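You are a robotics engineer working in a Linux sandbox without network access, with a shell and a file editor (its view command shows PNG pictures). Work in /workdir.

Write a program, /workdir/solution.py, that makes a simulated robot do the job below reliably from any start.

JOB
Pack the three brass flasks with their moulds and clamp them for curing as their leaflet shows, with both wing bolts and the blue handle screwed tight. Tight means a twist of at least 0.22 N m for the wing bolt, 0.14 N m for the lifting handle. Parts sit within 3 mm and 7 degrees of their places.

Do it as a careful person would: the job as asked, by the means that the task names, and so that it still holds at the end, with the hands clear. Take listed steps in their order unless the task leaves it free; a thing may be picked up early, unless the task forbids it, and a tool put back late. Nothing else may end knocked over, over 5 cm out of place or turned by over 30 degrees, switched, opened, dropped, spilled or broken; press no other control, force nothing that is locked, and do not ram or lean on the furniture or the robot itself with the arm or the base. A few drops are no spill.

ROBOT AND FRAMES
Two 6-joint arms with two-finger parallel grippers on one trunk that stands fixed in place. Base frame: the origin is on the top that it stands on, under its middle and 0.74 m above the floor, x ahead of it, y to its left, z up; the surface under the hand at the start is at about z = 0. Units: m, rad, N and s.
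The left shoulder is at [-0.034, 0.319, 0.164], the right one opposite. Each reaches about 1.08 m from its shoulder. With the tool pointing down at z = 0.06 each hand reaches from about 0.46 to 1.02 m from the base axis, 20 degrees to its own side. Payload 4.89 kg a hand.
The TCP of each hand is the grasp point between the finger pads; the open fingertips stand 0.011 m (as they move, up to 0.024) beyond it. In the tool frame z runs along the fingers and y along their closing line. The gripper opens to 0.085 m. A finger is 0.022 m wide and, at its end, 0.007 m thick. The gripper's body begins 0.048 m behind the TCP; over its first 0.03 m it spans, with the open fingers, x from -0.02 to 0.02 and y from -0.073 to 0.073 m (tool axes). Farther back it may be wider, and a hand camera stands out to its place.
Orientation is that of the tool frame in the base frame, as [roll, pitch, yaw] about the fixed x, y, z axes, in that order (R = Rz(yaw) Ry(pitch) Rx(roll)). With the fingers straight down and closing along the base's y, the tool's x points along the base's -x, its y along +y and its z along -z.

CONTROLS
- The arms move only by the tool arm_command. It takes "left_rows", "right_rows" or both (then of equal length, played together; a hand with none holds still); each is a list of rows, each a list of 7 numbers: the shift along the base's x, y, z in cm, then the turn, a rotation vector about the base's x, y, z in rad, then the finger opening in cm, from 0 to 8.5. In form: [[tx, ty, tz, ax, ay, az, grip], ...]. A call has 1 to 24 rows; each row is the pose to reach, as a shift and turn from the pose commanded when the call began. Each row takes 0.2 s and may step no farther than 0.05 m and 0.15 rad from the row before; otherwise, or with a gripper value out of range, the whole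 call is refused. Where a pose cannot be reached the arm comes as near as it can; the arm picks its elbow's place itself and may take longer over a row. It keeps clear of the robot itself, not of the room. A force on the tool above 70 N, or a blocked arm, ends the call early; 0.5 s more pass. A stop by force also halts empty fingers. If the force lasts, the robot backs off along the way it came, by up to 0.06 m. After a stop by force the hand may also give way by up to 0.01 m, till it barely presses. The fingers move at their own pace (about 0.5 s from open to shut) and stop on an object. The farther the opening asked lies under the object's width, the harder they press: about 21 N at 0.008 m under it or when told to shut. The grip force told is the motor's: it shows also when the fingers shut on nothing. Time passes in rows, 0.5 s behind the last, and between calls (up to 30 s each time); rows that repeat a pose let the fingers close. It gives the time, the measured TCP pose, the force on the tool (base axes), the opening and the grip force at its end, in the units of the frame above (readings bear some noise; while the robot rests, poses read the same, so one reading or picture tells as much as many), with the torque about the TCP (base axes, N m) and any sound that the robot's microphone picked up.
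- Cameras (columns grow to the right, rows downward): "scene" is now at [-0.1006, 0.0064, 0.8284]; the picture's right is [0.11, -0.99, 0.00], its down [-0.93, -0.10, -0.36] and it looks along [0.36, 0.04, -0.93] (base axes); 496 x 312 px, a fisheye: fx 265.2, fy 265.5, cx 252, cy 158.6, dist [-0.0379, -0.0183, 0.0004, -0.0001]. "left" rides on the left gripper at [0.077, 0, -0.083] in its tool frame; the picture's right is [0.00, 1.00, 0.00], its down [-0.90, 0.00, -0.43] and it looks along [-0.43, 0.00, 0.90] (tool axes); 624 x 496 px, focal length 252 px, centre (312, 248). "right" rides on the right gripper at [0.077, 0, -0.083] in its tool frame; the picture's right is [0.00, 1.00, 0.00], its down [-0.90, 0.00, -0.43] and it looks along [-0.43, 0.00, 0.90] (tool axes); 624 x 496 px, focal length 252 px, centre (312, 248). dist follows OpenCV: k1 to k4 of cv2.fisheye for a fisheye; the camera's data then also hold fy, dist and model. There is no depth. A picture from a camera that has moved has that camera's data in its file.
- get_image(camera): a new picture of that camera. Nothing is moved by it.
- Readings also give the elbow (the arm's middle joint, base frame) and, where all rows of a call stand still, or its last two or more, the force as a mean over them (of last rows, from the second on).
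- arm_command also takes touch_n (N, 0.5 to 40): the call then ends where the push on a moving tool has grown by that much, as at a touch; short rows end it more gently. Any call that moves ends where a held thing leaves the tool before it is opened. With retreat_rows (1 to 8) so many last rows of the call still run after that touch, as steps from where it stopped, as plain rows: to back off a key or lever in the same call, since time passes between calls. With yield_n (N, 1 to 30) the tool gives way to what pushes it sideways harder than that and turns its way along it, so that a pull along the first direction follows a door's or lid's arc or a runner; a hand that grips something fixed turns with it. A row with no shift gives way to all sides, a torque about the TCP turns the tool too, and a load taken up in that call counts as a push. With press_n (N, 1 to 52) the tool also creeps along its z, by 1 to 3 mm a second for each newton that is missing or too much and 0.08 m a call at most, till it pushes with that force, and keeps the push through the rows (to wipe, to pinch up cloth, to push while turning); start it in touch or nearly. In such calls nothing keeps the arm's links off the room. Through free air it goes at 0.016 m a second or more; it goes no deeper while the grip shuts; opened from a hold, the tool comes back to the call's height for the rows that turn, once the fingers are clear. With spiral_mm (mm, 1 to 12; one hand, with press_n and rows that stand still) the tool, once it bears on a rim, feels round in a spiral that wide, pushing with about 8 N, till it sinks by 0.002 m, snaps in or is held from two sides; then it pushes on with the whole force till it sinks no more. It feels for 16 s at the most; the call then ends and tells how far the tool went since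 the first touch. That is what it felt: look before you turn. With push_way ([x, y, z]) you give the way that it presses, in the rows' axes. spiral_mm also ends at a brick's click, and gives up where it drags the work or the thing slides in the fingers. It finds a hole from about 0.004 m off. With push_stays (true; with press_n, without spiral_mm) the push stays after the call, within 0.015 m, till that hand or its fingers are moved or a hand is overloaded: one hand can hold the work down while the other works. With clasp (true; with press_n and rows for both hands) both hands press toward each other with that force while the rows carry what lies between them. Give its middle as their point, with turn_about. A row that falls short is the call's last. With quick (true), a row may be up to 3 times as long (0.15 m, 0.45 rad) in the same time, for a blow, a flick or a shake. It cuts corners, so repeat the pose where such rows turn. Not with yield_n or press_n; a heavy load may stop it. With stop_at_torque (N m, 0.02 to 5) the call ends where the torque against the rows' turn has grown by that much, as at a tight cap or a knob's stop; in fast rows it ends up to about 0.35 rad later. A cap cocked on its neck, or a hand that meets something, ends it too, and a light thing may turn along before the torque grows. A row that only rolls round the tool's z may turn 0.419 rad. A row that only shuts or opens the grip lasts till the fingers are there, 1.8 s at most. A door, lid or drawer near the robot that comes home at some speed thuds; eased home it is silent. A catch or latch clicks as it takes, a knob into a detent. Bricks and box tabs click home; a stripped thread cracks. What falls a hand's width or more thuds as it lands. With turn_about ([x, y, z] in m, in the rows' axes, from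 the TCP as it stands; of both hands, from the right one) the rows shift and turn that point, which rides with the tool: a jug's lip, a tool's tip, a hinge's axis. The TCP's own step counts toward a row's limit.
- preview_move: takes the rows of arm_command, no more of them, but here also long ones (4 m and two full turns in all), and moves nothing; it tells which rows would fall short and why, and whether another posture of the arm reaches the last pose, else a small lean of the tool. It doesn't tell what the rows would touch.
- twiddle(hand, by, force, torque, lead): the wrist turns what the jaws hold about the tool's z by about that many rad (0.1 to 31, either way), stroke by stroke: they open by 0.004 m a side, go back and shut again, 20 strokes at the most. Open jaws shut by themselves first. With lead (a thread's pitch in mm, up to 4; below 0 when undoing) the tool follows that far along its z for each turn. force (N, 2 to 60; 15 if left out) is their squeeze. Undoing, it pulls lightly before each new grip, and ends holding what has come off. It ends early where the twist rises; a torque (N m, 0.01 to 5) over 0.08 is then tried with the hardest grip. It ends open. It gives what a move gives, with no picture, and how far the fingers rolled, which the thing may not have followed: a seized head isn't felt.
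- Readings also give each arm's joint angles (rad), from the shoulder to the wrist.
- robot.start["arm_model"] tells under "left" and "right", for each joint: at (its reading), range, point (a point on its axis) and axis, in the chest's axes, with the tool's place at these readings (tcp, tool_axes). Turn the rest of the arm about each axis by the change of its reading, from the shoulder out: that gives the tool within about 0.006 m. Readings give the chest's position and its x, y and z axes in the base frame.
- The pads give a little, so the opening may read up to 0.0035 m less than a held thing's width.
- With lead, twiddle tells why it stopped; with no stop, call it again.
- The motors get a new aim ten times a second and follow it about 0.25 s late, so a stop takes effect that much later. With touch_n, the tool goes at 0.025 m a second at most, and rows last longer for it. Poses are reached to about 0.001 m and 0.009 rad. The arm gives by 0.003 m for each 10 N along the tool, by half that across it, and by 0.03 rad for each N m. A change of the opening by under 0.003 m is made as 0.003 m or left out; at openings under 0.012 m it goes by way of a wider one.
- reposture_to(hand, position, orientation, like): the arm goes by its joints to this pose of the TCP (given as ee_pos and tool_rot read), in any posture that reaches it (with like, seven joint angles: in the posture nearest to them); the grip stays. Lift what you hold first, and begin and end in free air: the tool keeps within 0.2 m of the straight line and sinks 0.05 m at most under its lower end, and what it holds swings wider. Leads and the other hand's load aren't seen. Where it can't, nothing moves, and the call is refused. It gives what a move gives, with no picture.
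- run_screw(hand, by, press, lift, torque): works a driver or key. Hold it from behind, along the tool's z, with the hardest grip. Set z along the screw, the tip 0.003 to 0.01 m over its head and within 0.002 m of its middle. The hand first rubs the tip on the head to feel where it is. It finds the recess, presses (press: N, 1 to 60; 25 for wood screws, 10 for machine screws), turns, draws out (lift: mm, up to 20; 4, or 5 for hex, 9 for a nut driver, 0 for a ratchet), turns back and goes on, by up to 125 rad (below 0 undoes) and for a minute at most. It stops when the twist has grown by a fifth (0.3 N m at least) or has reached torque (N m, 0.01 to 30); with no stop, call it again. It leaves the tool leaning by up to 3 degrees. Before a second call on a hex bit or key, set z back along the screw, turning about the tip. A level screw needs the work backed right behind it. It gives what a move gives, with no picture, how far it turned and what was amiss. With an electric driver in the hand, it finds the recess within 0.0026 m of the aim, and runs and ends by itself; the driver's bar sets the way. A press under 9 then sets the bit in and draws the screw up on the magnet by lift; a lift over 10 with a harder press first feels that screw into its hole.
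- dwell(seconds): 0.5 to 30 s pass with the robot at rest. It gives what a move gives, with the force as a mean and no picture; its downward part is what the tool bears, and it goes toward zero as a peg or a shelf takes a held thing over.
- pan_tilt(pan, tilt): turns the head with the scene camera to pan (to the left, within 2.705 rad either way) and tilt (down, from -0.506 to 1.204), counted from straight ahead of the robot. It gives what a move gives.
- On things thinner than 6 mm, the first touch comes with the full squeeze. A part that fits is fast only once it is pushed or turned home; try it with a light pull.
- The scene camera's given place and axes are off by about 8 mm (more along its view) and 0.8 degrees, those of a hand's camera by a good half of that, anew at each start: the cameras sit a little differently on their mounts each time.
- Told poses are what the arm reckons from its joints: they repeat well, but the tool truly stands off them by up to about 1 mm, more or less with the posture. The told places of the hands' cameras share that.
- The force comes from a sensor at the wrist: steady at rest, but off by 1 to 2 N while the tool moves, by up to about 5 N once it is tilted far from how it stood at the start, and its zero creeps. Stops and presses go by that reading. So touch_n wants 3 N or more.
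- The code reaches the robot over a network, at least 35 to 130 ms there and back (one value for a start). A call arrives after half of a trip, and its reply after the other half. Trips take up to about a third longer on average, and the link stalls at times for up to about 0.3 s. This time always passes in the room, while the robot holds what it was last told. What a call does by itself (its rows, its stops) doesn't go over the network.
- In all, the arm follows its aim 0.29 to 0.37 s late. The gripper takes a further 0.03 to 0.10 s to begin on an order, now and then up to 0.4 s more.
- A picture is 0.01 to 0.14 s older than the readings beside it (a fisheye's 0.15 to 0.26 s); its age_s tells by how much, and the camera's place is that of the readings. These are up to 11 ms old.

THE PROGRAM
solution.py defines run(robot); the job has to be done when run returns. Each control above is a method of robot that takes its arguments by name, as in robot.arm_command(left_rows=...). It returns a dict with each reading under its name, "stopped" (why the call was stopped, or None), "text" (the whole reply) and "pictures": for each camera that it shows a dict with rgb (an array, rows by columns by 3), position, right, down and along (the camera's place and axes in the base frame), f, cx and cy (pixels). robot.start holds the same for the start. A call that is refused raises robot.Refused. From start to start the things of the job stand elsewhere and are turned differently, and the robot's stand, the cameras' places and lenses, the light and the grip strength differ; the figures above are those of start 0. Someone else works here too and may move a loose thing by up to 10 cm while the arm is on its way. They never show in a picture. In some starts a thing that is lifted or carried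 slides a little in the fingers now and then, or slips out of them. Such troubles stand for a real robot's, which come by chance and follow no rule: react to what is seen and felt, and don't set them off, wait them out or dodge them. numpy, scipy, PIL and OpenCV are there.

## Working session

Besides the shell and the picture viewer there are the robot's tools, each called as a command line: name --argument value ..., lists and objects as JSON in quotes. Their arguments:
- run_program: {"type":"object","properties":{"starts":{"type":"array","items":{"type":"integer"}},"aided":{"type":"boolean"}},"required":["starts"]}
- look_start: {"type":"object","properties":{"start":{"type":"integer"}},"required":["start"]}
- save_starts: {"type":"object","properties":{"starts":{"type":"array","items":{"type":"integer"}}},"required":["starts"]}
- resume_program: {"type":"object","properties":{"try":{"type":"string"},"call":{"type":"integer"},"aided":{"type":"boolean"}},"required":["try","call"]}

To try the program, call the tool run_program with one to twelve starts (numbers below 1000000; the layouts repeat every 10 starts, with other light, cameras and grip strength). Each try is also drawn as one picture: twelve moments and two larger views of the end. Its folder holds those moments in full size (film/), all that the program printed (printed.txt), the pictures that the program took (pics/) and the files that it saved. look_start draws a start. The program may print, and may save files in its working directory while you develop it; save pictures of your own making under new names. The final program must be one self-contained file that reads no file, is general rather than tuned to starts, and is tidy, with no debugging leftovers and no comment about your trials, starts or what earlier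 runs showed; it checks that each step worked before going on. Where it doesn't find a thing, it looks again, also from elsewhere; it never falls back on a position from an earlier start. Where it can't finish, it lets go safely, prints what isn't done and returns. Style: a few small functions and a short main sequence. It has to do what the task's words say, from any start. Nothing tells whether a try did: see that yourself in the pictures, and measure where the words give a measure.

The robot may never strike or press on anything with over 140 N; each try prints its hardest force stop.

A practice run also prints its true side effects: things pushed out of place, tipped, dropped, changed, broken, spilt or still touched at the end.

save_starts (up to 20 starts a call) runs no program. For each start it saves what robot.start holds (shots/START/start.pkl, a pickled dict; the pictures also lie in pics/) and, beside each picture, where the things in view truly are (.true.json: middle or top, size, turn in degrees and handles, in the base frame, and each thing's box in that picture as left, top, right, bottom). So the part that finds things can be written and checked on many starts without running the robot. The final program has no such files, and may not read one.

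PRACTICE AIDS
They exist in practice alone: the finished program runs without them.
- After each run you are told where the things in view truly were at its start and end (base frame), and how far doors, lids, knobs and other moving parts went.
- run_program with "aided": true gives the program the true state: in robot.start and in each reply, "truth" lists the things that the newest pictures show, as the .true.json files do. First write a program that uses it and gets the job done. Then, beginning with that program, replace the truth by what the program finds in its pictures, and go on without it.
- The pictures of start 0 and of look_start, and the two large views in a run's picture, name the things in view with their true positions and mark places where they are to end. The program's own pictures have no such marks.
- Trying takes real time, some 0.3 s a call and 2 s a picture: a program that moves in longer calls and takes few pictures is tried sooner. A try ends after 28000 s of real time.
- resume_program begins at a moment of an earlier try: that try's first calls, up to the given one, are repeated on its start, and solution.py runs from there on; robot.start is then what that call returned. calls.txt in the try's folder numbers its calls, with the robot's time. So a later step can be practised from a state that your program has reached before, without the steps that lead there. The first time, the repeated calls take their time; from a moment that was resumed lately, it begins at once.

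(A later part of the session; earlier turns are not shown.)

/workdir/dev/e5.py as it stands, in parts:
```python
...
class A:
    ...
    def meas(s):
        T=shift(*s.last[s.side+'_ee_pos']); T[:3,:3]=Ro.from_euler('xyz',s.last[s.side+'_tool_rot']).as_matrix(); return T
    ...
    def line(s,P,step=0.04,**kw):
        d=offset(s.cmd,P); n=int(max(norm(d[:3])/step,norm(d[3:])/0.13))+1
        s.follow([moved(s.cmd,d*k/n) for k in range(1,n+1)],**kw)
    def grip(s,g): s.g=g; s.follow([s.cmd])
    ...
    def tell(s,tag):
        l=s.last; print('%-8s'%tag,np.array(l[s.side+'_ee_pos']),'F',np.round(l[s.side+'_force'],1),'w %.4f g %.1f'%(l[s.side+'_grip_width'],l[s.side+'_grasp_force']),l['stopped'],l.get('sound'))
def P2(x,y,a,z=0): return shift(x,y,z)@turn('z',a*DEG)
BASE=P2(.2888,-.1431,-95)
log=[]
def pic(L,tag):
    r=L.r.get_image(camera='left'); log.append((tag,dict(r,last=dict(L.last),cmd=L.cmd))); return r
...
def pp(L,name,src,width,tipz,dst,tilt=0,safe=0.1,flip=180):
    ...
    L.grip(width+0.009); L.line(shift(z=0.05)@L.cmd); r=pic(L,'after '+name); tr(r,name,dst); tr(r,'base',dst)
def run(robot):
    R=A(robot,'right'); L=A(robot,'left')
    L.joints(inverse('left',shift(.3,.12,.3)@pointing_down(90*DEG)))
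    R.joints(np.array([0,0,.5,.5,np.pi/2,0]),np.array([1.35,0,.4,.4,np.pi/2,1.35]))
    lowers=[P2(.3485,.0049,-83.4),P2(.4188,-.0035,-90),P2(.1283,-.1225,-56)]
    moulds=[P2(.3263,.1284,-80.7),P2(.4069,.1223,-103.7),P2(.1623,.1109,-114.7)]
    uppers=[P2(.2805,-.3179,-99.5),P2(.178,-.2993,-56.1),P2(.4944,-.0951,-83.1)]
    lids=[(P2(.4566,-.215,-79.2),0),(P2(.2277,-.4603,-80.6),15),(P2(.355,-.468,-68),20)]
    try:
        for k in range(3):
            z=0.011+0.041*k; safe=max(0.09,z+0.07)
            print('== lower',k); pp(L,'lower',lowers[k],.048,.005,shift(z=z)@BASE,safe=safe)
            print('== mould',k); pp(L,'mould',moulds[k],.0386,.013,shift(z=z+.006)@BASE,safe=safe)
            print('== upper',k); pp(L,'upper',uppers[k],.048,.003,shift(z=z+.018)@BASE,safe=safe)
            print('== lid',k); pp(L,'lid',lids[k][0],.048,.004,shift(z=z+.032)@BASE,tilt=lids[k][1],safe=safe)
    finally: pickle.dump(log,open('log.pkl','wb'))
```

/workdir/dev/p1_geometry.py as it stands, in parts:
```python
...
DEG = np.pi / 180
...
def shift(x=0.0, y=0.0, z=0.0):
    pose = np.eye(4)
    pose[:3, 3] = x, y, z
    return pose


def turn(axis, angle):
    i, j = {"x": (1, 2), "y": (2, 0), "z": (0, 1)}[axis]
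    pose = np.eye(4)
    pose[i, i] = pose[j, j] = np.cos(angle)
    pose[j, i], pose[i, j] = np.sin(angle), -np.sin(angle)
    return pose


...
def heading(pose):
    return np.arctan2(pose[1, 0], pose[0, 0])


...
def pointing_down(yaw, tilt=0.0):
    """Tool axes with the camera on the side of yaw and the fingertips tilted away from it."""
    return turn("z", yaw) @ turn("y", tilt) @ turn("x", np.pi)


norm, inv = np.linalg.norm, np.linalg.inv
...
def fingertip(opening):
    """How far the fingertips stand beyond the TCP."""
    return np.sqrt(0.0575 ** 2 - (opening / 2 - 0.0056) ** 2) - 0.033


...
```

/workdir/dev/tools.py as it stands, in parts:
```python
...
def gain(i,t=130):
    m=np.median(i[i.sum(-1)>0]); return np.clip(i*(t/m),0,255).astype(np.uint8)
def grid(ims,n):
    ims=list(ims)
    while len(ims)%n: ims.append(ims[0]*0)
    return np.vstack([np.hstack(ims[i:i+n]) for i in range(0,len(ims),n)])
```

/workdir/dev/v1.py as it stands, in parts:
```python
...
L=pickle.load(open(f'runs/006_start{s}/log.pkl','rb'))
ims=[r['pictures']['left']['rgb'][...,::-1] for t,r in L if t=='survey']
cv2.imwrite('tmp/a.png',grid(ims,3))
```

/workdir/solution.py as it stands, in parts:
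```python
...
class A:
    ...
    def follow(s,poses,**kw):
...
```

View /workdir/runs/007_start0/film.png

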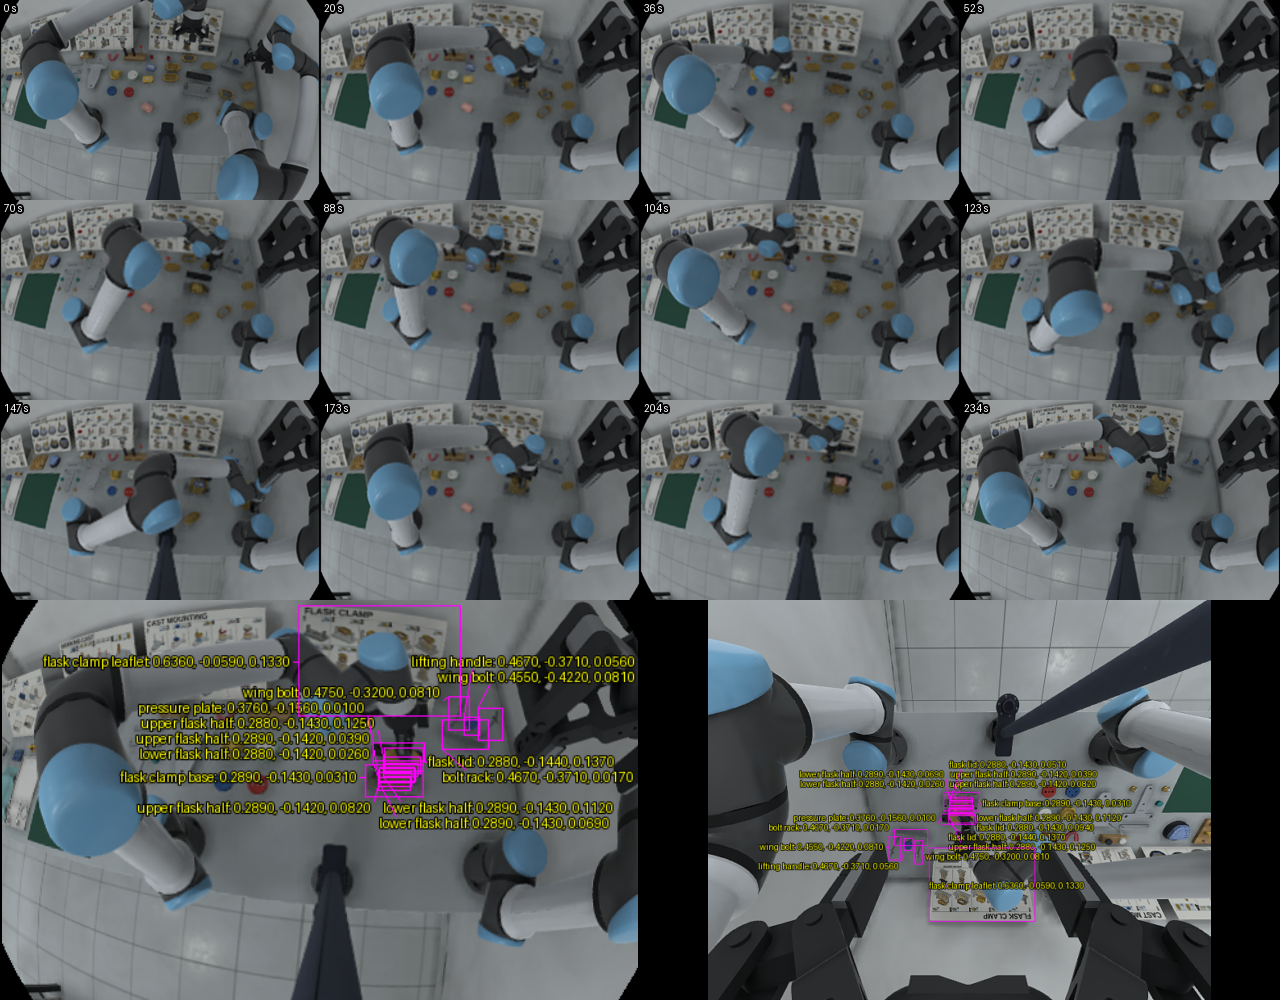

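```bash
cd /workdir; tail -3 runs/007_start0/calls.txt; python - <<'E'
s=open('dev/e5.py').read()
s=s[:s.index('def run(robot)')]
open('dev/x5.py','w').write(s)
E
cat > dev/e6.py <<'E'
def show(r):
    T=r['truth']['things'] if isinstance(r['truth'],dict) else r['truth']
    print('    truth',[(t['name'][-6:],t['centre'],t['yaw'],t['tilt'],t['foot_top_z']) for t in T if any(k in t['name'] for k in('plate','spring','handle','bolt','base'))])
def run(robot):
    L=A(robot,'left',0.057)
    try:
        plate=P2(.3761,-.1566,-96)
        G=shift(x=0.062)@turn('z',np.pi)@shift(z=.0045+fingertip(.038))@pointing_down(0)
        L.g=.046; L.line(shift(z=.2)@plate@G); L.line(shift(z=.02)@plate@G,touch_n=8); L.line(plate@G,touch_n=8); L.tell('down'); L.grip(.03); L.tell('grip')
        L.line(shift(.035,0,.001)@L.cmd); L.tell('drag'); L.grip(.046); L.line(shift(z=.2)@L.cmd); show(pic(L,'dragged'))
        plate=shift(.035,0,0)@plate
        print('== plate'); pp(L,'plate',plate,.0376,.0045,shift(z=.140)@BASE,safe=.2)
        print('== spring'); pp(L,'spring',P2(.4777,.0267,0),.0206,.010,BASE@shift(.06,0,.154)@turn('z',90*DEG),safe=.21)
        print('== spring'); pp(L,'spring',P2(.4792,.1259,0),.0206,.010,BASE@shift(-.06,0,.154)@turn('z',90*DEG),safe=.21)
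        L.line(shift(z=.25-L.cmd[2,3])@L.cmd)
        H=P2(.4668,-.3710,-101); G=turn('z',np.pi)@shift(z=.070+fingertip(.032))@pointing_down(0)
        L.g=.042; L.line(shift(-.04,.06,.14)@H@G); show(pic(L,'rack')); L.line(shift(z=.1)@H@G); pic(L,'above handle'); L.line(H@G,touch_n=8); L.tell('down'); L.grip(.024); L.tell('grip')
        L.line(shift(z=.03)@H@G); L.tell('lift'); L.line(shift(z=.1)@H@G); L.line(shift(-.06,.03,.16)@H@G); show(pic(L,'handle held')); L.tell('held')
        Q=BASE@shift(z=.154-.034)@G
        L.line(shift(z=.05)@Q); L.line(shift(z=.02)@Q); show(pic(L,'hover handle')); L.line(shift(z=-.005)@Q,touch_n=6); L.tell('touch'); print('dz',L.meas()[2,3]-Q[2,3]); show(pic(L,'seat handle'))
    finally: pickle.dump(log,open('log.pkl','wb'))
E
cat dev/p1_geometry.py dev/x5.py dev/e6.py > solution.py
```

```text
204 232.7 s arm_command
205 233.9 s arm_command
206 234.0 s get_image
```

resume_program --try "runs/007_start0" --call 205 --aided true

```text
start 0: the program ran to its end; ended at 329 s after 75 calls; force stops 0; side effects: fk handle is still touched; picture: runs/008_start0/film.png
truly, at the start (base frame, m): flask clamp base middle [0.289, -0.143, 0.031], turned -95.0 degrees; lower flask half middle [0.129, -0.122, 0.015], turned -56.0 degrees; bridge mould middle [0.326, 0.129, 0.013], turned -81.0 degrees; upper flask half middle [0.178, -0.299, 0.009], turned -56.0 degrees; flask lid middle [0.228, -0.459, 0.006], turned -81.0 degrees; lower flask half middle [0.349, 0.005, 0.015], turned -83.0 degrees; bridge mould middle [0.407, 0.123, 0.013], turned -104.0 degrees; upper flask half middle [0.281, -0.317, 0.009], turned -99.0 degrees; flask lid middle [0.355, -0.468, 0.006], turned -68.0 degrees; lower flask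 half middle [0.419, -0.003, 0.015], turned -90.0 degrees; bridge mould middle [0.163, 0.111, 0.013], turned -114.0 degrees; upper flask half middle [0.495, -0.095, 0.009], turned -83.0 degrees; flask lid middle [0.457, -0.214, 0.006], turned -79.0 degrees; pressure plate middle [0.376, -0.156, 0.01], turned -96.0 degrees; clamp spring middle [0.478, 0.027, 0.013], turned -68.0 degrees; clamp spring middle [0.479, 0.126, 0.013], turned -75.0 degrees
truly, at the end (base frame, m): flask clamp base middle [0.289, -0.143, 0.031], turned -95.0 degrees; lower flask half middle [0.289, -0.143, 0.112], turned -95.0 degrees; upper flask half middle [0.289, -0.142, 0.082], turned -95.0 degrees; flask lid middle [0.288, -0.143, 0.094], turned -95.0 degrees; lower flask half middle [0.288, -0.142, 0.026], turned -95.0 degrees; upper flask half middle [0.289, -0.142, 0.039], turned -95.0 degrees; flask lid middle [0.288, -0.144, 0.137], turned -95.0 degrees; lower flask half middle [0.289, -0.143, 0.069], turned -95.0 degrees; upper flask half middle [0.288, -0.143, 0.125], turned -95.0 degrees; flask lid middle [0.288, -0.143, 0.051], turned -95.0 degrees; pressure plate middle [0.289, -0.142, 0.151], turned -95.0 degrees; clamp spring middle [0.283, -0.202, 0.168], turned -73.0 degrees; clamp spring middle [0.294, -0.083, 0.168], turned -73.0 degrees; wing bolt middle [0.475, -0.32, 0.081], turned -11.0 degrees; wing bolt middle [0.455, -0.422, 0.081], turned -11.0 degrees; lifting handle middle [0.289, -0.142, 0.181], turned -95.0 degrees
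 commanded pose now lies on the row's line, as far along as the tool got None
    dz 6.992408879800211
    truth clamp spring [0.294, -0.083, 0.168] -73.0 0 [0.155, 0.181]
    truth [('p base', [0.289, -0.143, 0.031], -95.0, 0, [0.0, 0.062]), (' plate', [0.288, -0.142, 0.151], -95.0, 0, [0.141, 0.161]), ('spring', [0.283, -0.202, 0.168], -73.0, 0, [0.155, 0.181]), ('spring', [0.294, -0.083, 0.168], -73.0, 0, [0.155, 0.181])]
SHORT [-0.0041  0.0077  0.0035 -0.007   0.0008  0.0002] None right_joint angles: [1.349, 0.002, 0.0, 0.394, 0.396, 1.573, 1.349]
right_elbow: [0.0531, -0.418, 0.589]
left joints allow a turn about the tool's z of: [2.094, -3.84]
chest position: [0.0, -0.0001, 0.164]
chest axes: [[1.0, 0.0, 0.0], [0.0, 1.0, 0.0], [0.0, 0.0, 1.0]]
head pan, tilt: [0.106, 1.201]
down     [ 0.4662 -0.3713  0.0933] F [-0.1  0.  -0.1] w 0.0416 g 0.0 None None
grip     [ 0.4662 -0.3713  0.0935] F [0.2 0.3 1.1] w 0.0341 g 18.8 None None
lift     [ 0.4662 -0.3718  0.1227] F [-0.2 -0.2 -0.7] w 0.0341 g 18.4 None None
SHORT [-0.0009  0.001  -0.0194 -0.0046 -0.0028  0.0002] None right_joint angles: [1.349, 0.002, 0.0, 0.394, 0.396, 1.573, 1.349]
right_elbow: [0.0531, -0.418, 0.589]
left joints allow a turn about the tool's z of: [2.094, -3.84]
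chest position: [0.0, -0.0001, 0.164]
chest axes: [[1.0, 0.0, 0.0], [0.0, 1.0, 0.0], [0.0, 0.0, 1.0]]
head pan, tilt: [0.106, 1.201]
    truth [('p base', [0.289, -0.143, 0.031], -95.0, 0, [0.0, 0.062]), (' plate', [0.288, -0.142, 0.151], -95.0, 0, [0.141, 0.161]), ('spring', [0.283, -0.202, 0.168], -73.0, 0, [0.155, 0.181]), ('spring', [0.294, -0.083, 0.168], -73.0, 0, [0.155, 0.181])]
held     [ 0.4066 -0.3408  0.2534] F [ 0.2  0.1 -0.4] w 0.0341 g 18.4 None None
    truth [('p base', [0.289, -0.143, 0.031], -95.0, 0, [0.0, 0.062]), (' plate', [0.288, -0.142, 0.151], -95.0, 0, [0.141, 0.161]), ('spring', [0.283, -0.202, 0.168], -73.0, 0, [0.155, 0.181]), ('spring', [0.294, -0.083, 0.168], -73.0, 0, [0.155, 0.181])]
touch    [ 0.2888 -0.1431  0.2187] F [ 0.  -0.1  1.5] w 0.0341 g 18.4 stopped in row 1 (left hand): the force on the tool changed by as much as was asked; the commanded pose now lies on the row's line, as far along as the tool got None
dz 0.005148342199366079
    truth [('p base', [0.289, -0.143, 0.031], -95.0, 0, [0.0, 0.062]), (' plate', [0.289, -0.142, 0.151], -95.0, 0, [0.141, 0.161]), ('spring', [0.283, -0.202, 0.168], -73.0, 0, [0.155, 0.181]), ('spring', [0.294, -0.083, 0.168], -73.0, 0, [0.155, 0.181])]
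```

```bash
cd /workdir; grep -v "truth\|right_\|chest\|head\|joints" runs/008_start0/printed.txt | cut -c1-100 | head -32; tail -4 runs/008_start0/calls.txt; cat > dev/v2.py <<'E'
import sys; sys.path.insert(0,'/workdir')
from dev.tools import *
L=pickle.load(open(f'runs/{sys.argv[1]}/log.pkl','rb'))
if len(sys.argv)==2: print([(i,t) for i,(t,_) in enumerate(L)])
else:
    ims=[]
    for i in sys.argv[2:]:
        p=list(L[int(i)][1]['pictures'].values())[0]; im=gain(p['rgb'][...,::-1],120)[40:420,62:562].copy(); cv2.putText(im,i+' '+str(L[int(i)][0]),(5,15),0,.5,(0,255,255)); ims.append(im)
    cv2.imwrite('tmp/a.png',grid(ims,3))
E
python dev/v2.py 008_start0;  python dev/v2.py 008_start0 2 3 6 10 14 17 15 16 4
```

```text
down     [ 0.3695 -0.2181  0.0269] F [-0.3 -0.5  0.3] w 0.0456 g 0.0 None None
grip     [ 0.3695 -0.2182  0.0269] F [ 0.4 -0.8  0.4] w 0.0380 g 17.0 None None
drag     [ 0.4048 -0.218   0.0278] F [-1.2 -0.8  0.2] w 0.0380 g 17.1 None None
== plate
down     [ 0.4109 -0.1564  0.0273] F [-0.3  0.1  0.2] w 0.0460 g 0.1 None None
grip     [ 0.4107 -0.1564  0.0274] F [ 0.2 -0.8  0.3] w 0.0380 g 20.9 None None
lifted   [ 0.4107 -0.1558  0.227 ] F [-0.1  0.2 -4.3] w 0.0380 g 21.0 None None
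hover    [ 0.289  -0.1429  0.2019] F [-0.6  0.3 -4.2] w 0.0380 g 20.2 None None
touch    [ 0.2889 -0.1429  0.168 ] F [-0.2 -0.1 -1.4] w 0.0380 g 20.6 stopped in row 1 (left hand): 
    dz 0.5356363388271945
== spring
down     [0.4775 0.0267 0.0342] F [ 0.3 -0.1  0.8] w 0.0300 g 0.1 None None
grip     [0.4775 0.0267 0.0342] F [ 0.3 -0.3  0.4] w 0.0196 g 20.6 None None
lifted   [0.4776 0.0269 0.2443] F [-0.5 -0.3 -0.1] w 0.0196 g 21.0 None None
hover    [ 0.2834 -0.2026  0.2234] F [-0.3 -0.3 -0.1] w 0.0196 g 20.7 None None
touch    [ 0.2836 -0.2029  0.1952] F [ 0.3 -0.5  1.1] w 0.0196 g 20.9 stopped in row 1 (left hand): 
    dz 6.892408879800222
== spring
down     [0.4787 0.1257 0.0342] F [ 0.  -0.2  0.6] w 0.0296 g 0.1 None None
grip     [0.4796 0.1259 0.0345] F [ 0.1 -0.1  0.4] w 0.0196 g 20.8 None None
lifted   [0.4792 0.1259 0.2446] F [ 0.1  0.1 -0.1] w 0.0196 g 21.0 None None
hover    [ 0.2939 -0.0833  0.223 ] F [-0.2 -0.3  0.3] w 0.0196 g 20.5 None None
touch    [ 0.2942 -0.0837  0.1953] F [ 0.1 -0.4  0.8] w 0.0196 g 20.9 stopped in row 1 (left hand): 
    dz 6.992408879800211
down     [ 0.4662 -0.3713  0.0933] F [-0.1  0.  -0.1] w 0.0416 g 0.0 None None
grip     [ 0.4662 -0.3713  0.0935] F [0.2 0.3 1.1] w 0.0341 g 18.8 None None
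lift     [ 0.4662 -0.3718  0.1227] F [-0.2 -0.2 -0.7] w 0.0341 g 18.4 None None
held     [ 0.4066 -0.3408  0.2534] F [ 0.2  0.1 -0.4] w 0.0341 g 18.4 None None
touch    [ 0.2888 -0.1431  0.2187] F [ 0.  -0.1  1.5] w 0.0341 g 18.4 stopped in row 1 (left hand): 
dz 0.005148342199366079
277 327.3 s arm_command
278 327.4 s get_image
279 329.1 s arm_command
280 329.2 s get_image
[(0, 'dragged'), (1, 'above plate'), (2, 'hover plate'), (3, 'seat plate'), (4, 'after plate'), (5, 'above spring'), (6, 'hover spring'), (7, 'seat spring'), (8, 'after spring'), (9, 'above spring'), (10, 'hover spring'), (11, 'seat spring'), (12, 'after spring'), (13, 'rack'), (14, 'above handle'), (15, 'handle held'), (16, 'hover handle'), (17, 'seat handle')]
```

View /workdir/tmp/a.png

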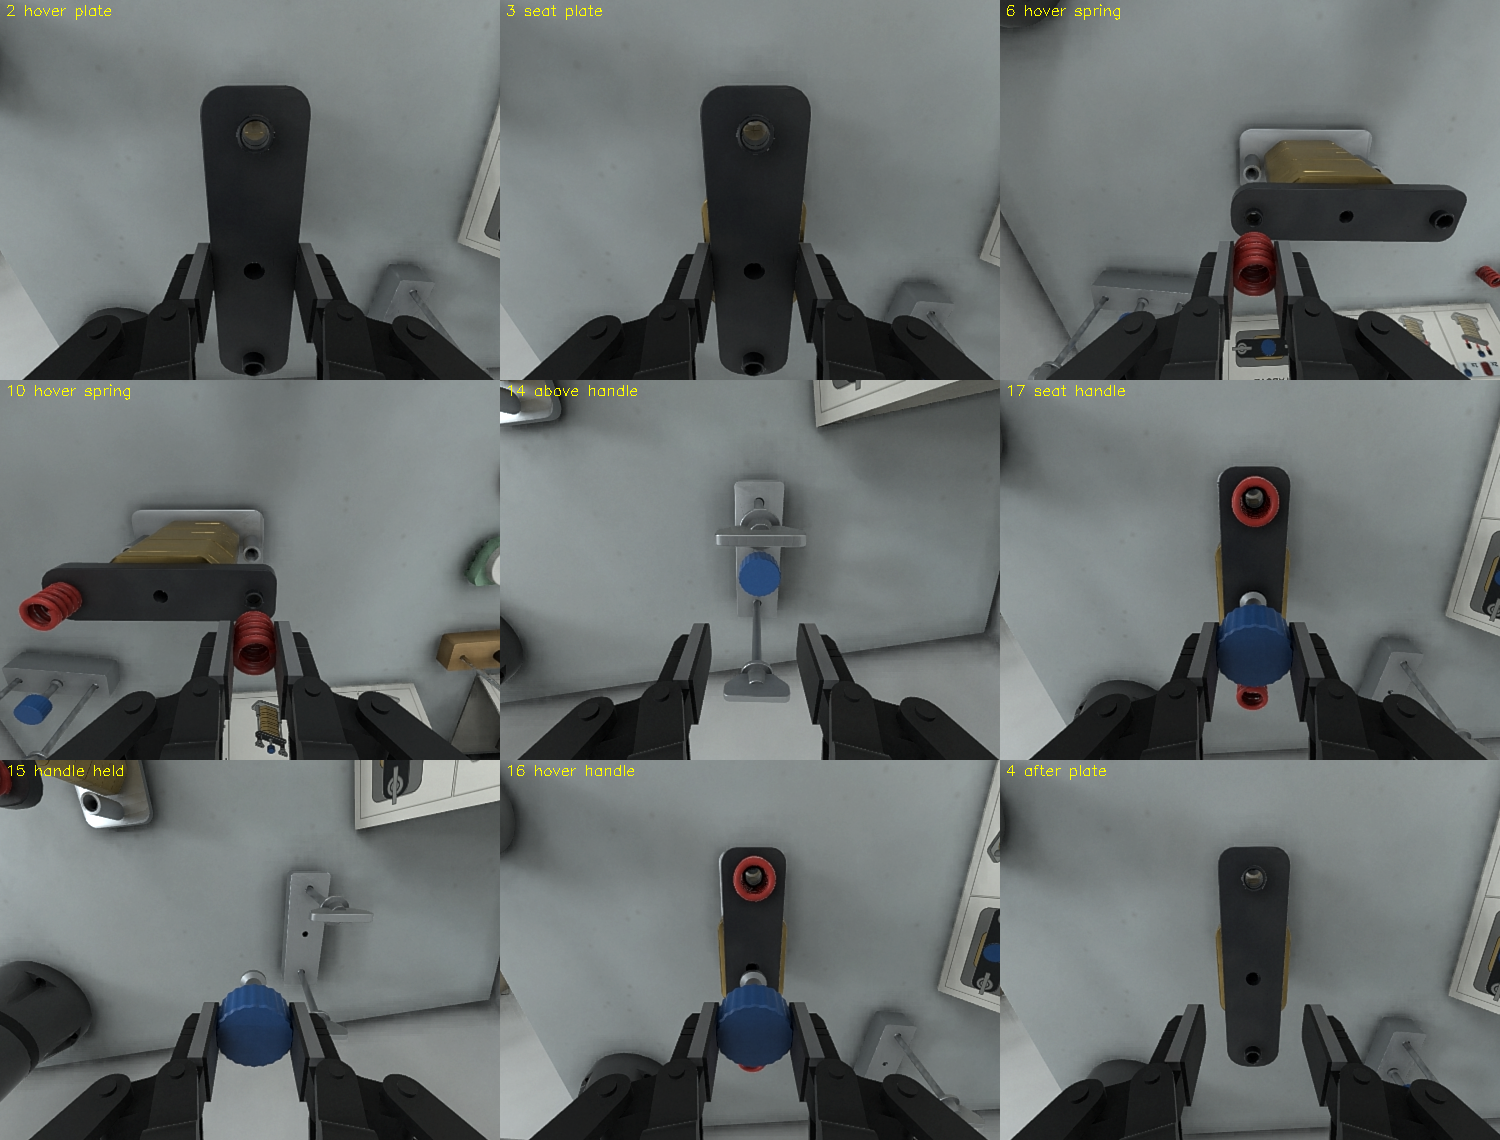

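```bash
cd /workdir; cat > dev/e7.py <<'E'
def show(r):
    T=r['truth']['things'] if isinstance(r['truth'],dict) else r['truth']
    print('    truth',[(t['name'][-6:],t['centre'],t['yaw'],t['tilt']) for t in T if any(k in t['name'] for k in('plate','handle','bolt'))])
def tw(L,**kw):
    L.last=L.r.twiddle(hand='left',**kw); L.cmd=L.meas(); L.g=L.last['left_grip_width']; L.tell('twiddle'); print('   yaw',heading(L.cmd)/DEG,[l for l in L.last['text'].split('\n') if not l.startswith(('left','right','chest','head'))], [k for k in L.last if not k.startswith(('left','right'))])
def run(robot):
    L=A(robot,'left',0.024)
    try:
        L.grip(.042); L.tell('open'); pic(L,'released')
        tw(L,by=31,lead=1.25,torque=0.2); pic(L,'tw')
        tw(L,by=31,lead=1.25,torque=0.2); pic(L,'tw')
        L.line(shift(z=.06)@L.cmd); show(pic(L,'done'))
        B=P2(.4752,-.3195,-101); G=turn('z',np.pi)@shift(z=.147+fingertip(.043))@pointing_down(0)
        L.g=.053; L.line(shift(-.04,.06,.1)@B@G); L.line(shift(z=.04)@B@G); pic(L,'above bolt'); L.line(B@G,touch_n=8); L.tell('down'); L.grip(.035); L.tell('grip')
        L.line(shift(z=.04)@B@G); L.tell('lift'); L.line(shift(-.05,.09,.06)@B@G); pic(L,'bolt held');  L.line(shift(-.06,.12,.2)@B@G); L.tell('held')
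        Q=BASE@shift(-.06,0,.181-.005)@G
        L.line(shift(z=.03)@Q); L.line(shift(z=.01)@Q); show(pic(L,'hover bolt')); L.line(shift(z=-.14)@Q,touch_n=6); L.tell('touch'); print('dz',L.meas()[2,3]-Q[2,3]); show(pic(L,'seat bolt'))
        L.grip(.052); pic(L,'released')
        for k in range(4): tw(L,by=31,lead=1.25,torque=0.3); pic(L,'tw')
        L.line(shift(z=.06)@L.cmd); show(pic(L,'done'))
    finally: pickle.dump(log,open('log.pkl','wb'))
E
cat dev/p1_geometry.py dev/x5.py dev/e7.py > solution.py
```

```text
(no output)
```

resume_program --try "runs/008_start0" --call 279 --aided true

```text
start 0: the program ran to its end; ended at 652 s after 34 calls; force stops 0; side effects: none; picture: runs/009_start0/film.png
truly, at the start (base frame, m): flask clamp base middle [0.289, -0.143, 0.031], turned -95.0 degrees; lower flask half middle [0.129, -0.122, 0.015], turned -56.0 degrees; bridge mould middle [0.326, 0.129, 0.013], turned -81.0 degrees; upper flask half middle [0.178, -0.299, 0.009], turned -56.0 degrees; flask lid middle [0.228, -0.459, 0.006], turned -81.0 degrees; lower flask half middle [0.349, 0.005, 0.015], turned -83.0 degrees; bridge mould middle [0.407, 0.123, 0.013], turned -104.0 degrees; upper flask half middle [0.281, -0.317, 0.009], turned -99.0 degrees; flask lid middle [0.355, -0.468, 0.006], turned -68.0 degrees; lower flask half middle [0.419, -0.003, 0.015], turned -90.0 degrees; bridge mould middle [0.163, 0.111, 0.013], turned -114.0 degrees; upper flask half middle [0.495, -0.095, 0.009], turned -83.0 degrees; flask lid middle [0.457, -0.214, 0.006], turned -79.0 degrees; pressure plate middle [0.376, -0.156, 0.01], turned -96.0 degrees; clamp spring middle [0.478, 0.027, 0.013], turned -68.0 degrees; clamp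 spring middle [0.479, 0.126, 0.013], turned -75.0 degrees
truly, at the end (base frame, m): flask clamp base middle [0.289, -0.142, 0.031], turned -95.0 degrees; lower flask half middle [0.288, -0.143, 0.112], turned -113.0 degrees; upper flask half middle [0.288, -0.142, 0.082], turned -105.0 degrees; flask lid middle [0.288, -0.142, 0.094], turned -108.0 degrees; lower flask half middle [0.288, -0.142, 0.026], turned -96.0 degrees; upper flask half middle [0.288, -0.142, 0.039], turned -96.0 degrees; flask lid middle [0.288, -0.143, 0.137], turned -116.0 degrees; lower flask half middle [0.288, -0.142, 0.069], turned -104.0 degrees; upper flask half middle [0.288, -0.142, 0.125], turned -113.0 degrees; flask lid middle [0.288, -0.142, 0.051], turned -99.0 degrees; pressure plate middle [0.289, -0.143, 0.151], turned -118.0 degrees; clamp spring middle [0.261, -0.196, 0.168], turned -96.0 degrees; clamp spring middle [0.317, -0.09, 0.168], turned -95.0 degrees; wing bolt middle [0.294, -0.082, 0.128], turned -5.0 degrees; wing bolt middle [0.455, -0.422, 0.081], turned -11.0 degrees; lifting handle middle [0.289, -0.143, 0.177], turned -118.0 degrees
)]
down     [ 0.4748 -0.3191  0.1694] F [ 0.2 -0.2  0.6] w 0.0536 g 0.1 None None
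grip     [ 0.4748 -0.3191  0.1695] F [-0.1 -0.4  0.9] w 0.0439 g 18.2 None None
lift     [ 0.475  -0.3193  0.21  ] F [-0.4 -0.4 -0.6] w 0.0439 g 17.9 None None
held     [ 0.415  -0.1994  0.3695] F [-0.4 -0.2 -0.6] w 0.0439 g 18.1 None None
    truth [(' plate', [0.289, -0.142, 0.151], -119.0, 0), ('g bolt', [0.294, -0.083, 0.267], -5.0, 1), ('g bolt', [0.455, -0.422, 0.081], -11.0, 1), ('handle', [0.289, -0.142, 0.177], -119.0, 0)]
touch    [ 0.2942 -0.0821  0.2232] F [-0.2  1.6  0. ] w 0.0439 g 18.2 stopped in row 4 (left hand): the force on the tool changed by as much as was asked; the commanded pose now lies on the row's line, as far along as the tool got None
dz -0.12205794060585318
    truth [(' plate', [0.289, -0.143, 0.151], -119.0, 0), ('g bolt', [0.294, -0.083, 0.135], -5.0, 0), ('g bolt', [0.455, -0.422, 0.081], -11.0, 1), ('handle', [0.289, -0.143, 0.177], -119.0, 0)]
twiddle  [ 0.2939 -0.0825  0.2209] F [ 0.1 -0.5 -0.2] w 0.0664 g 0.0 None None
   yaw -24.178818954520736 ['clock: 534.3', 'fingers rolled: 17.628', 'strokes: 7'] ['stopped', 'text', 'clock', 'chest position', 'chest axes', 'head pan, tilt', 'fingers rolled', 'strokes', 'truth', 'pictures']
twiddle  [ 0.2948 -0.0828  0.2177] F [ 0.2  0.1 -0.1] w 0.0664 g 0.1 None None
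   yaw -24.293410513546906 ['clock: 598.5', 'fingers rolled: 15.708', 'strokes: 6'] ['stopped', 'text', 'clock', 'chest position', 'chest axes', 'head pan, tilt', 'fingers rolled', 'strokes', 'truth', 'pictures']
twiddle  [ 0.2945 -0.0826  0.2159] F [ 0.4 -0.6  0.2] w 0.0164 g 20.9 the grip shut on nothing None
   yaw 150.8024916784327 ['clock: 639.1', 'fingers rolled: 4.398', 'strokes: 3', 'stopped: the grip shut on nothing'] ['stopped', 'text', 'clock', 'chest position', 'chest axes', 'head pan, tilt', 'fingers rolled', 'strokes', 'truth', 'pictures']
twiddle  [ 0.2949 -0.0826  0.2159] F [-0.1 -0.3 -0.1] w 0.0260 g 0.0 the twist at the wrist rose to the torque asked for None
   yaw 149.82846342671027 ['clock: 650.5', 'fingers rolled: 0.0', 'strokes: 2', 'stopped: the twist at the wrist rose to the torque asked for'] ['stopped', 'text', 'clock', 'chest position', 'chest axes', 'head pan, tilt', 'fingers rolled', 'strokes', 'truth', 'pictures']
    truth [(' plate', [0.289, -0.143, 0.151], -118.0, 0), ('g bolt', [0.294, -0.082, 0.128], -5.0, 0), ('g bolt', [0.455, -0.422, 0.081], -11.0, 1), ('handle', [0.289, -0.143, 0.177], -118.0, 0)]
```

```bash
cd /workdir; cut -c1-260 runs/009_start0/printed.txt | head -8; sed -n '278,$p' runs/009_start0/calls.txt | head -12; python dev/v2.py 009_start0;  python dev/v2.py 009_start0 0 1 3 5 6 7 9 11 13
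```

```text
open     [ 0.2889 -0.1433  0.2187] F [-0.2  0.2  0.8] w 0.0428 g 0.1 None None
twiddle  [ 0.2889 -0.1432  0.2162] F [ 0.  -0.4  0.2] w 0.0508 g 0.0 None None
   yaw -25.095551426730058 ['clock: 397.0', 'fingers rolled: 17.628', 'strokes: 7'] ['stopped', 'text', 'clock', 'chest position', 'chest axes', 'head pan, tilt', 'fingers rolled', 'strokes', 'truth', 'pictures']
twiddle  [ 0.29   -0.1436  0.2151] F [-0.5 -0.4  0.2] w 0.0508 g 0.1 the twist at the wrist rose to the torque asked for None
   yaw 112.81538986125909 ['clock: 445.9', 'fingers rolled: 7.749', 'strokes: 5', 'stopped: the twist at the wrist rose to the torque asked for'] ['stopped', 'text', 'clock', 'chest position', 'chest axes', 'head pan, tilt', 'fingers rolled', 'strokes', 'truth
    truth [(' plate', [0.289, -0.142, 0.151], -119.0, 0), ('g bolt', [0.475, -0.32, 0.081], -11.0, 1), ('g bolt', [0.455, -0.422, 0.081], -11.0, 1), ('handle', [0.289, -0.142, 0.177], -119.0, 0)]
down     [ 0.4748 -0.3191  0.1694] F [ 0.2 -0.2  0.6] w 0.0536 g 0.1 None None
grip     [ 0.4748 -0.3191  0.1695] F [-0.1 -0.4  0.9] w 0.0439 g 18.2 None None
278 327.4 s get_image
279 329.1 s arm_command
280 330.2 s arm_command
281 330.3 s get_image
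282 397.0 s twiddle
283 397.1 s get_image
284 445.9 s twiddle
285 446.0 s get_image
286 447.1 s arm_command
287 447.2 s get_image
288 449.0 s arm_command
289 450.3 s arm_command
[(0, 'released'), (1, 'tw'), (2, 'tw'), (3, 'done'), (4, 'above bolt'), (5, 'bolt held'), (6, 'hover bolt'), (7, 'seat bolt'), (8, 'released'), (9, 'tw'), (10, 'tw'), (11, 'tw'), (12, 'tw'), (13, 'done')]
```

View /workdir/tmp/a.png

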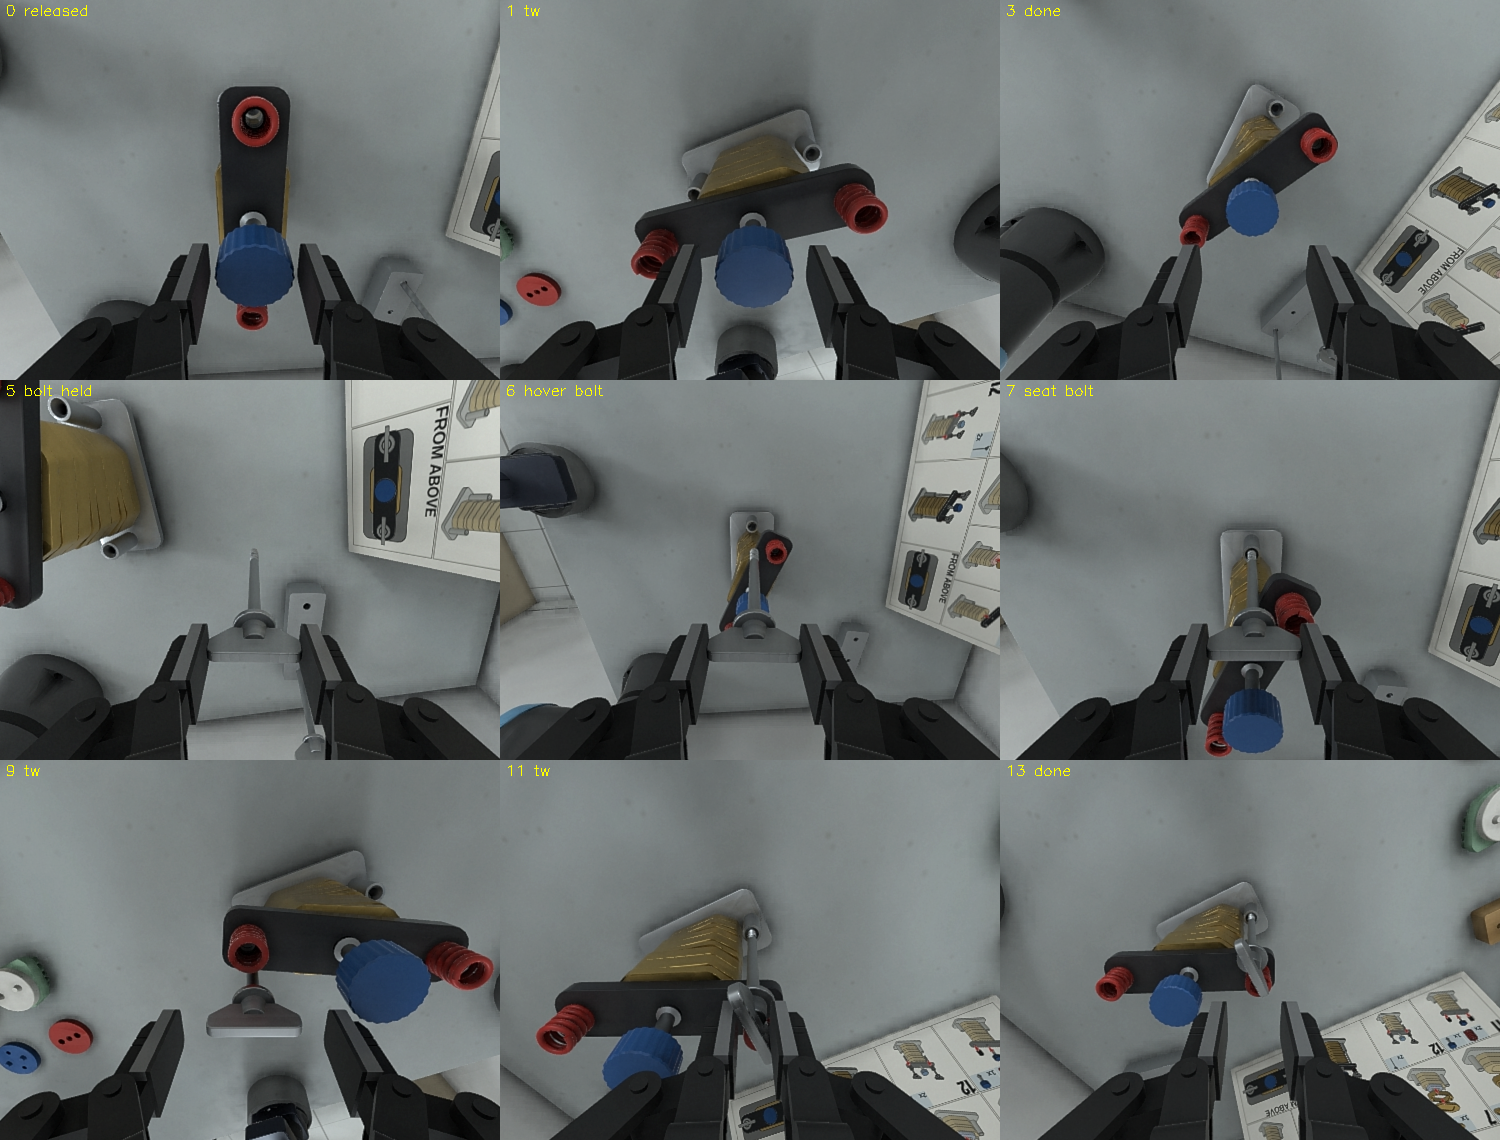

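```bash
cd /workdir; ls -l --time-style=full-iso runs/006_start*/log.pkl | awk '{print $7,$9}' | cut -c1-8,19-; cat > dev/e8.py <<'E'
def show(r):
    T=r['truth']['things'] if isinstance(r['truth'],dict) else r['truth']
    print('    truth',[(t['name'][-6:],t['centre'][2],t['yaw']) for t in sorted(T,key=lambda t:t['centre'][2]) if norm(np.array(t['centre'][:2])-BASE[:2,3])<0.08])
def tq(L,tag): l=L.last; print('%-6s t %.1f yaw %.1f z %.4f Fz %.1f Tz %.3f w %.4f g %.1f %s %s'%(tag,l['clock'],heading(L.meas())/DEG,l['left_ee_pos'][2],l['left_force'][2],l['left_ft_torque'][2],l['left_grip_width'],l['left_grasp_force'],(l['stopped'] or '')[:70],l.get('sound','')))
def roll(L,by,step=0.41,lead=0,**kw):
    n=int(abs(by)/step)+1; P=L.cmd; rows=[[0,0,-lead*100*by*k/n/2/np.pi,0,0,-by*k/n,L.g*100] for k in range(1,n+1)]
    L.last=L.r.arm_command(left_rows=rows,**kw); L.cmd=shift(z=-lead*by/2/np.pi)@P@turn('z',by)
    if L.last['stopped'] or 'press_n' in kw: L.cmd=L.meas()
def run(robot):
    L=A(robot,'left',0.024)
    try:
        tq(L,'start'); roll(L,1.9,lead=.00125,stop_at_torque=0.06); tq(L,'turn')
        for k in range(6):
            L.grip(.043); roll(L,-2.8); roll(L,-2.8); tq(L,'back'); L.grip(.026); tq(L,'grip')
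            roll(L,2.8,lead=.00125,stop_at_torque=0.05); tq(L,'turn')
            if L.last['stopped']: break
            roll(L,2.8,lead=.00125,stop_at_torque=0.05); tq(L,'turn')
            if L.last['stopped']: break
        show(pic(L,'snug'))
        L.grip(.043); L.line(shift(*L.cmd[:3,3])@pointing_down(heading(L.cmd)+0.0)); roll(L,-0.5); L.grip(.012); tq(L,'grip')
        L.follow([L.cmd]*4,press_n=40,push_stays=True); L.cmd=L.meas(); tq(L,'press'); print(L.last['text'][-200:])
        for k in range(14):
            roll(L,0.05,press_n=40); tq(L,'step')
            if abs(L.last['left_ft_torque'][2])>0.3: break
        show(pic(L,'tight'))
    finally: pickle.dump(log,open('log.pkl','wb'))
E
cat dev/p1_geometry.py dev/x5.py dev/e8.py > solution.py
```

```text
15:37:53 runs/006_start0/log.pkl
15:36:50 runs/006_start1/log.pkl
15:37:15 runs/006_start2/log.pkl
15:36:49 runs/006_start3/log.pkl
15:36:51 runs/006_start4/log.pkl
15:37:07 runs/006_start5/log.pkl
15:37:11 runs/006_start6/log.pkl
15:36:50 runs/006_start7/log.pkl
15:37:38 runs/006_start8/log.pkl
15:37:32 runs/006_start9/log.pkl
```

resume_program --try "runs/008_start0" --call 279 --aided true

```text
start 0: the program ran to its end; ended at 360 s after 27 calls; force stops 0; side effects: fk plate is still touched; fk handle is still touched; picture: runs/010_start0/film.png
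truly, at the start (base frame, m): flask clamp base middle [0.289, -0.143, 0.031], turned -95.0 degrees; lower flask half middle [0.129, -0.122, 0.015], turned -56.0 degrees; bridge mould middle [0.326, 0.129, 0.013], turned -81.0 degrees; upper flask half middle [0.178, -0.299, 0.009], turned -56.0 degrees; flask lid middle [0.228, -0.459, 0.006], turned -81.0 degrees; lower flask half middle [0.349, 0.005, 0.015], turned -83.0 degrees; bridge mould middle [0.407, 0.123, 0.013], turned -104.0 degrees; upper flask half middle [0.281, -0.317, 0.009], turned -99.0 degrees; flask lid middle [0.355, -0.468, 0.006], turned -68.0 degrees; lower flask half middle [0.419, -0.003, 0.015], turned -90.0 degrees; bridge mould middle [0.163, 0.111, 0.013], turned -114.0 degrees; upper flask half middle [0.495, -0.095, 0.009], turned -83.0 degrees; flask lid middle [0.457, -0.214, 0.006], turned -79.0 degrees; pressure plate middle [0.376, -0.156, 0.01], turned -96.0 degrees; clamp spring middle [0.478, 0.027, 0.013], turned -68.0 degrees; clamp spring middle [0.479, 0.126, 0.013], turned -75.0 degrees
truly, at the end (base frame, m): flask clamp base middle [0.289, -0.143, 0.031], turned -95.0 degrees; lower flask half middle [0.289, -0.143, 0.112], turned -96.0 degrees; upper flask half middle [0.289, -0.143, 0.082], turned -96.0 degrees; flask lid middle [0.289, -0.143, 0.094], turned -95.0 degrees; lower flask half middle [0.288, -0.142, 0.026], turned -95.0 degrees; upper flask half middle [0.289, -0.142, 0.039], turned -95.0 degrees; flask lid middle [0.289, -0.144, 0.137], turned -96.0 degrees; lower flask half middle [0.289, -0.143, 0.069], turned -95.0 degrees; upper flask half middle [0.289, -0.143, 0.125], turned -96.0 degrees; flask lid middle [0.288, -0.143, 0.051], turned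 -95.0 degrees; pressure plate middle [0.29, -0.143, 0.151], turned -98.0 degrees; clamp spring middle [0.281, -0.202, 0.168], turned -76.0 degrees; clamp spring middle [0.299, -0.084, 0.168], turned -76.0 degrees; wing bolt middle [0.475, -0.32, 0.081], turned -11.0 degrees; wing bolt middle [0.455, -0.422, 0.081], turned -11.0 degrees; lifting handle middle [0.29, -0.143, 0.181], turned 109.0 degrees
 Fz 1.5 Tz 0.010 w 0.0341 g 18.3 stopped in row 1 (left hand): the force on the tool changed by as much 
turn   t 331.6 yaw -23.7 z 0.2185 Fz 0.6 Tz 0.040 w 0.0341 g 19.2  
back   t 337.1 yaw -63.0 z 0.2180 Fz 0.5 Tz 0.010 w 0.0428 g 0.1  
grip   t 338.9 yaw -63.0 z 0.2182 Fz 0.4 Tz 0.010 w 0.0341 g 20.4  
turn   t 339.9 yaw -82.1 z 0.2181 Fz 1.2 Tz 0.040 w 0.0341 g 20.3 stopped in row 3 (left hand): the torque grew by the amount asked; the 
    truth [('k half', 0.026, -95.0), ('p base', 0.031, -95.0), ('k half', 0.039, -95.0), ('sk lid', 0.051, -95.0), ('k half', 0.069, -95.0), ('k half', 0.082, -95.0), ('sk lid', 0.094, -95.0), ('k half', 0.112, -95.0), ('k half', 0.125, -95.0), ('sk lid', 0.137, -95.0), (' plate', 0.151, -98.0), ('spring', 0.168, -75.0), ('spring', 0.168, -76.0), ('handle', 0.181, 139.0)]
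grip   t 344.4 yaw -59.6 z 0.2181 Fz 1.5 Tz 0.000 w 0.0341 g 20.8  
press  t 345.9 yaw -59.6 z 0.2079 Fz 20.0 Tz -0.010 w 0.0335 g 20.5  
ints allow a turn about the tool's z of: [6.109, 0.0]
chest position: [0.0, -0.0001, 0.164]
chest axes: [[1.0, 0.0, 0.0002], [0.0, 1.0, -0.0001], [-0.0002, 0.0001, 1.0]]
head pan, tilt: [0.106, 1.201]
step   t 346.9 yaw -62.5 z 0.2006 Fz 19.1 Tz 0.050 w 0.0335 g 20.5  
step   t 347.9 yaw -65.4 z 0.1951 Fz 20.1 Tz 0.040 w 0.0331 g 21.2  
step   t 348.8 yaw -68.0 z 0.1890 Fz 19.0 Tz 0.030 w 0.0341 g 20.0  
step   t 350.0 yaw -71.1 z 0.1771 Fz 7.7 Tz 0.000 w 0.0331 g 14.5  
step   t 350.9 yaw -73.9 z 0.1769 Fz 20.4 Tz 0.040 w 0.0331 g 13.9  
step   t 351.9 yaw -76.5 z 0.1769 Fz 32.0 Tz 0.110 w 0.0335 g 12.7  
step   t 352.8 yaw -79.3 z 0.1765 Fz 38.4 Tz 0.170 w 0.0335 g 13.8  
step   t 353.8 yaw -82.2 z 0.1765 Fz 38.7 Tz 0.220 w 0.0335 g 13.8  
step   t 354.7 yaw -84.9 z 0.1766 Fz 40.4 Tz 0.210 w 0.0335 g 13.9  
step   t 355.6 yaw -87.8 z 0.1766 Fz 40.1 Tz 0.200 w 0.0331 g 14.2  
step   t 356.6 yaw -90.6 z 0.1766 Fz 40.5 Tz 0.220 w 0.0331 g 14.2  
step   t 357.5 yaw -93.4 z 0.1766 Fz 40.4 Tz 0.220 w 0.0331 g 13.9  
step   t 358.5 yaw -96.2 z 0.1766 Fz 39.8 Tz 0.270 w 0.0331 g 14.1  
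step   t 359.4 yaw -99.3 z 0.1766 Fz 40.1 Tz 0.300 w 0.0331 g 13.9  
    truth [('k half', 0.026, -95.0), ('p base', 0.031, -95.0), ('k half', 0.039, -95.0), ('sk lid', 0.051, -95.0), ('k half', 0.069, -95.0), ('k half', 0.082, -96.0), ('sk lid', 0.094, -95.0), ('k half', 0.112, -96.0), ('k half', 0.125, -96.0), ('sk lid', 0.137, -96.0), (' plate', 0.151, -98.0), ('spring', 0.168, -76.0), ('spring', 0.168, -76.0), ('handle', 0.181, 109.0)]
```

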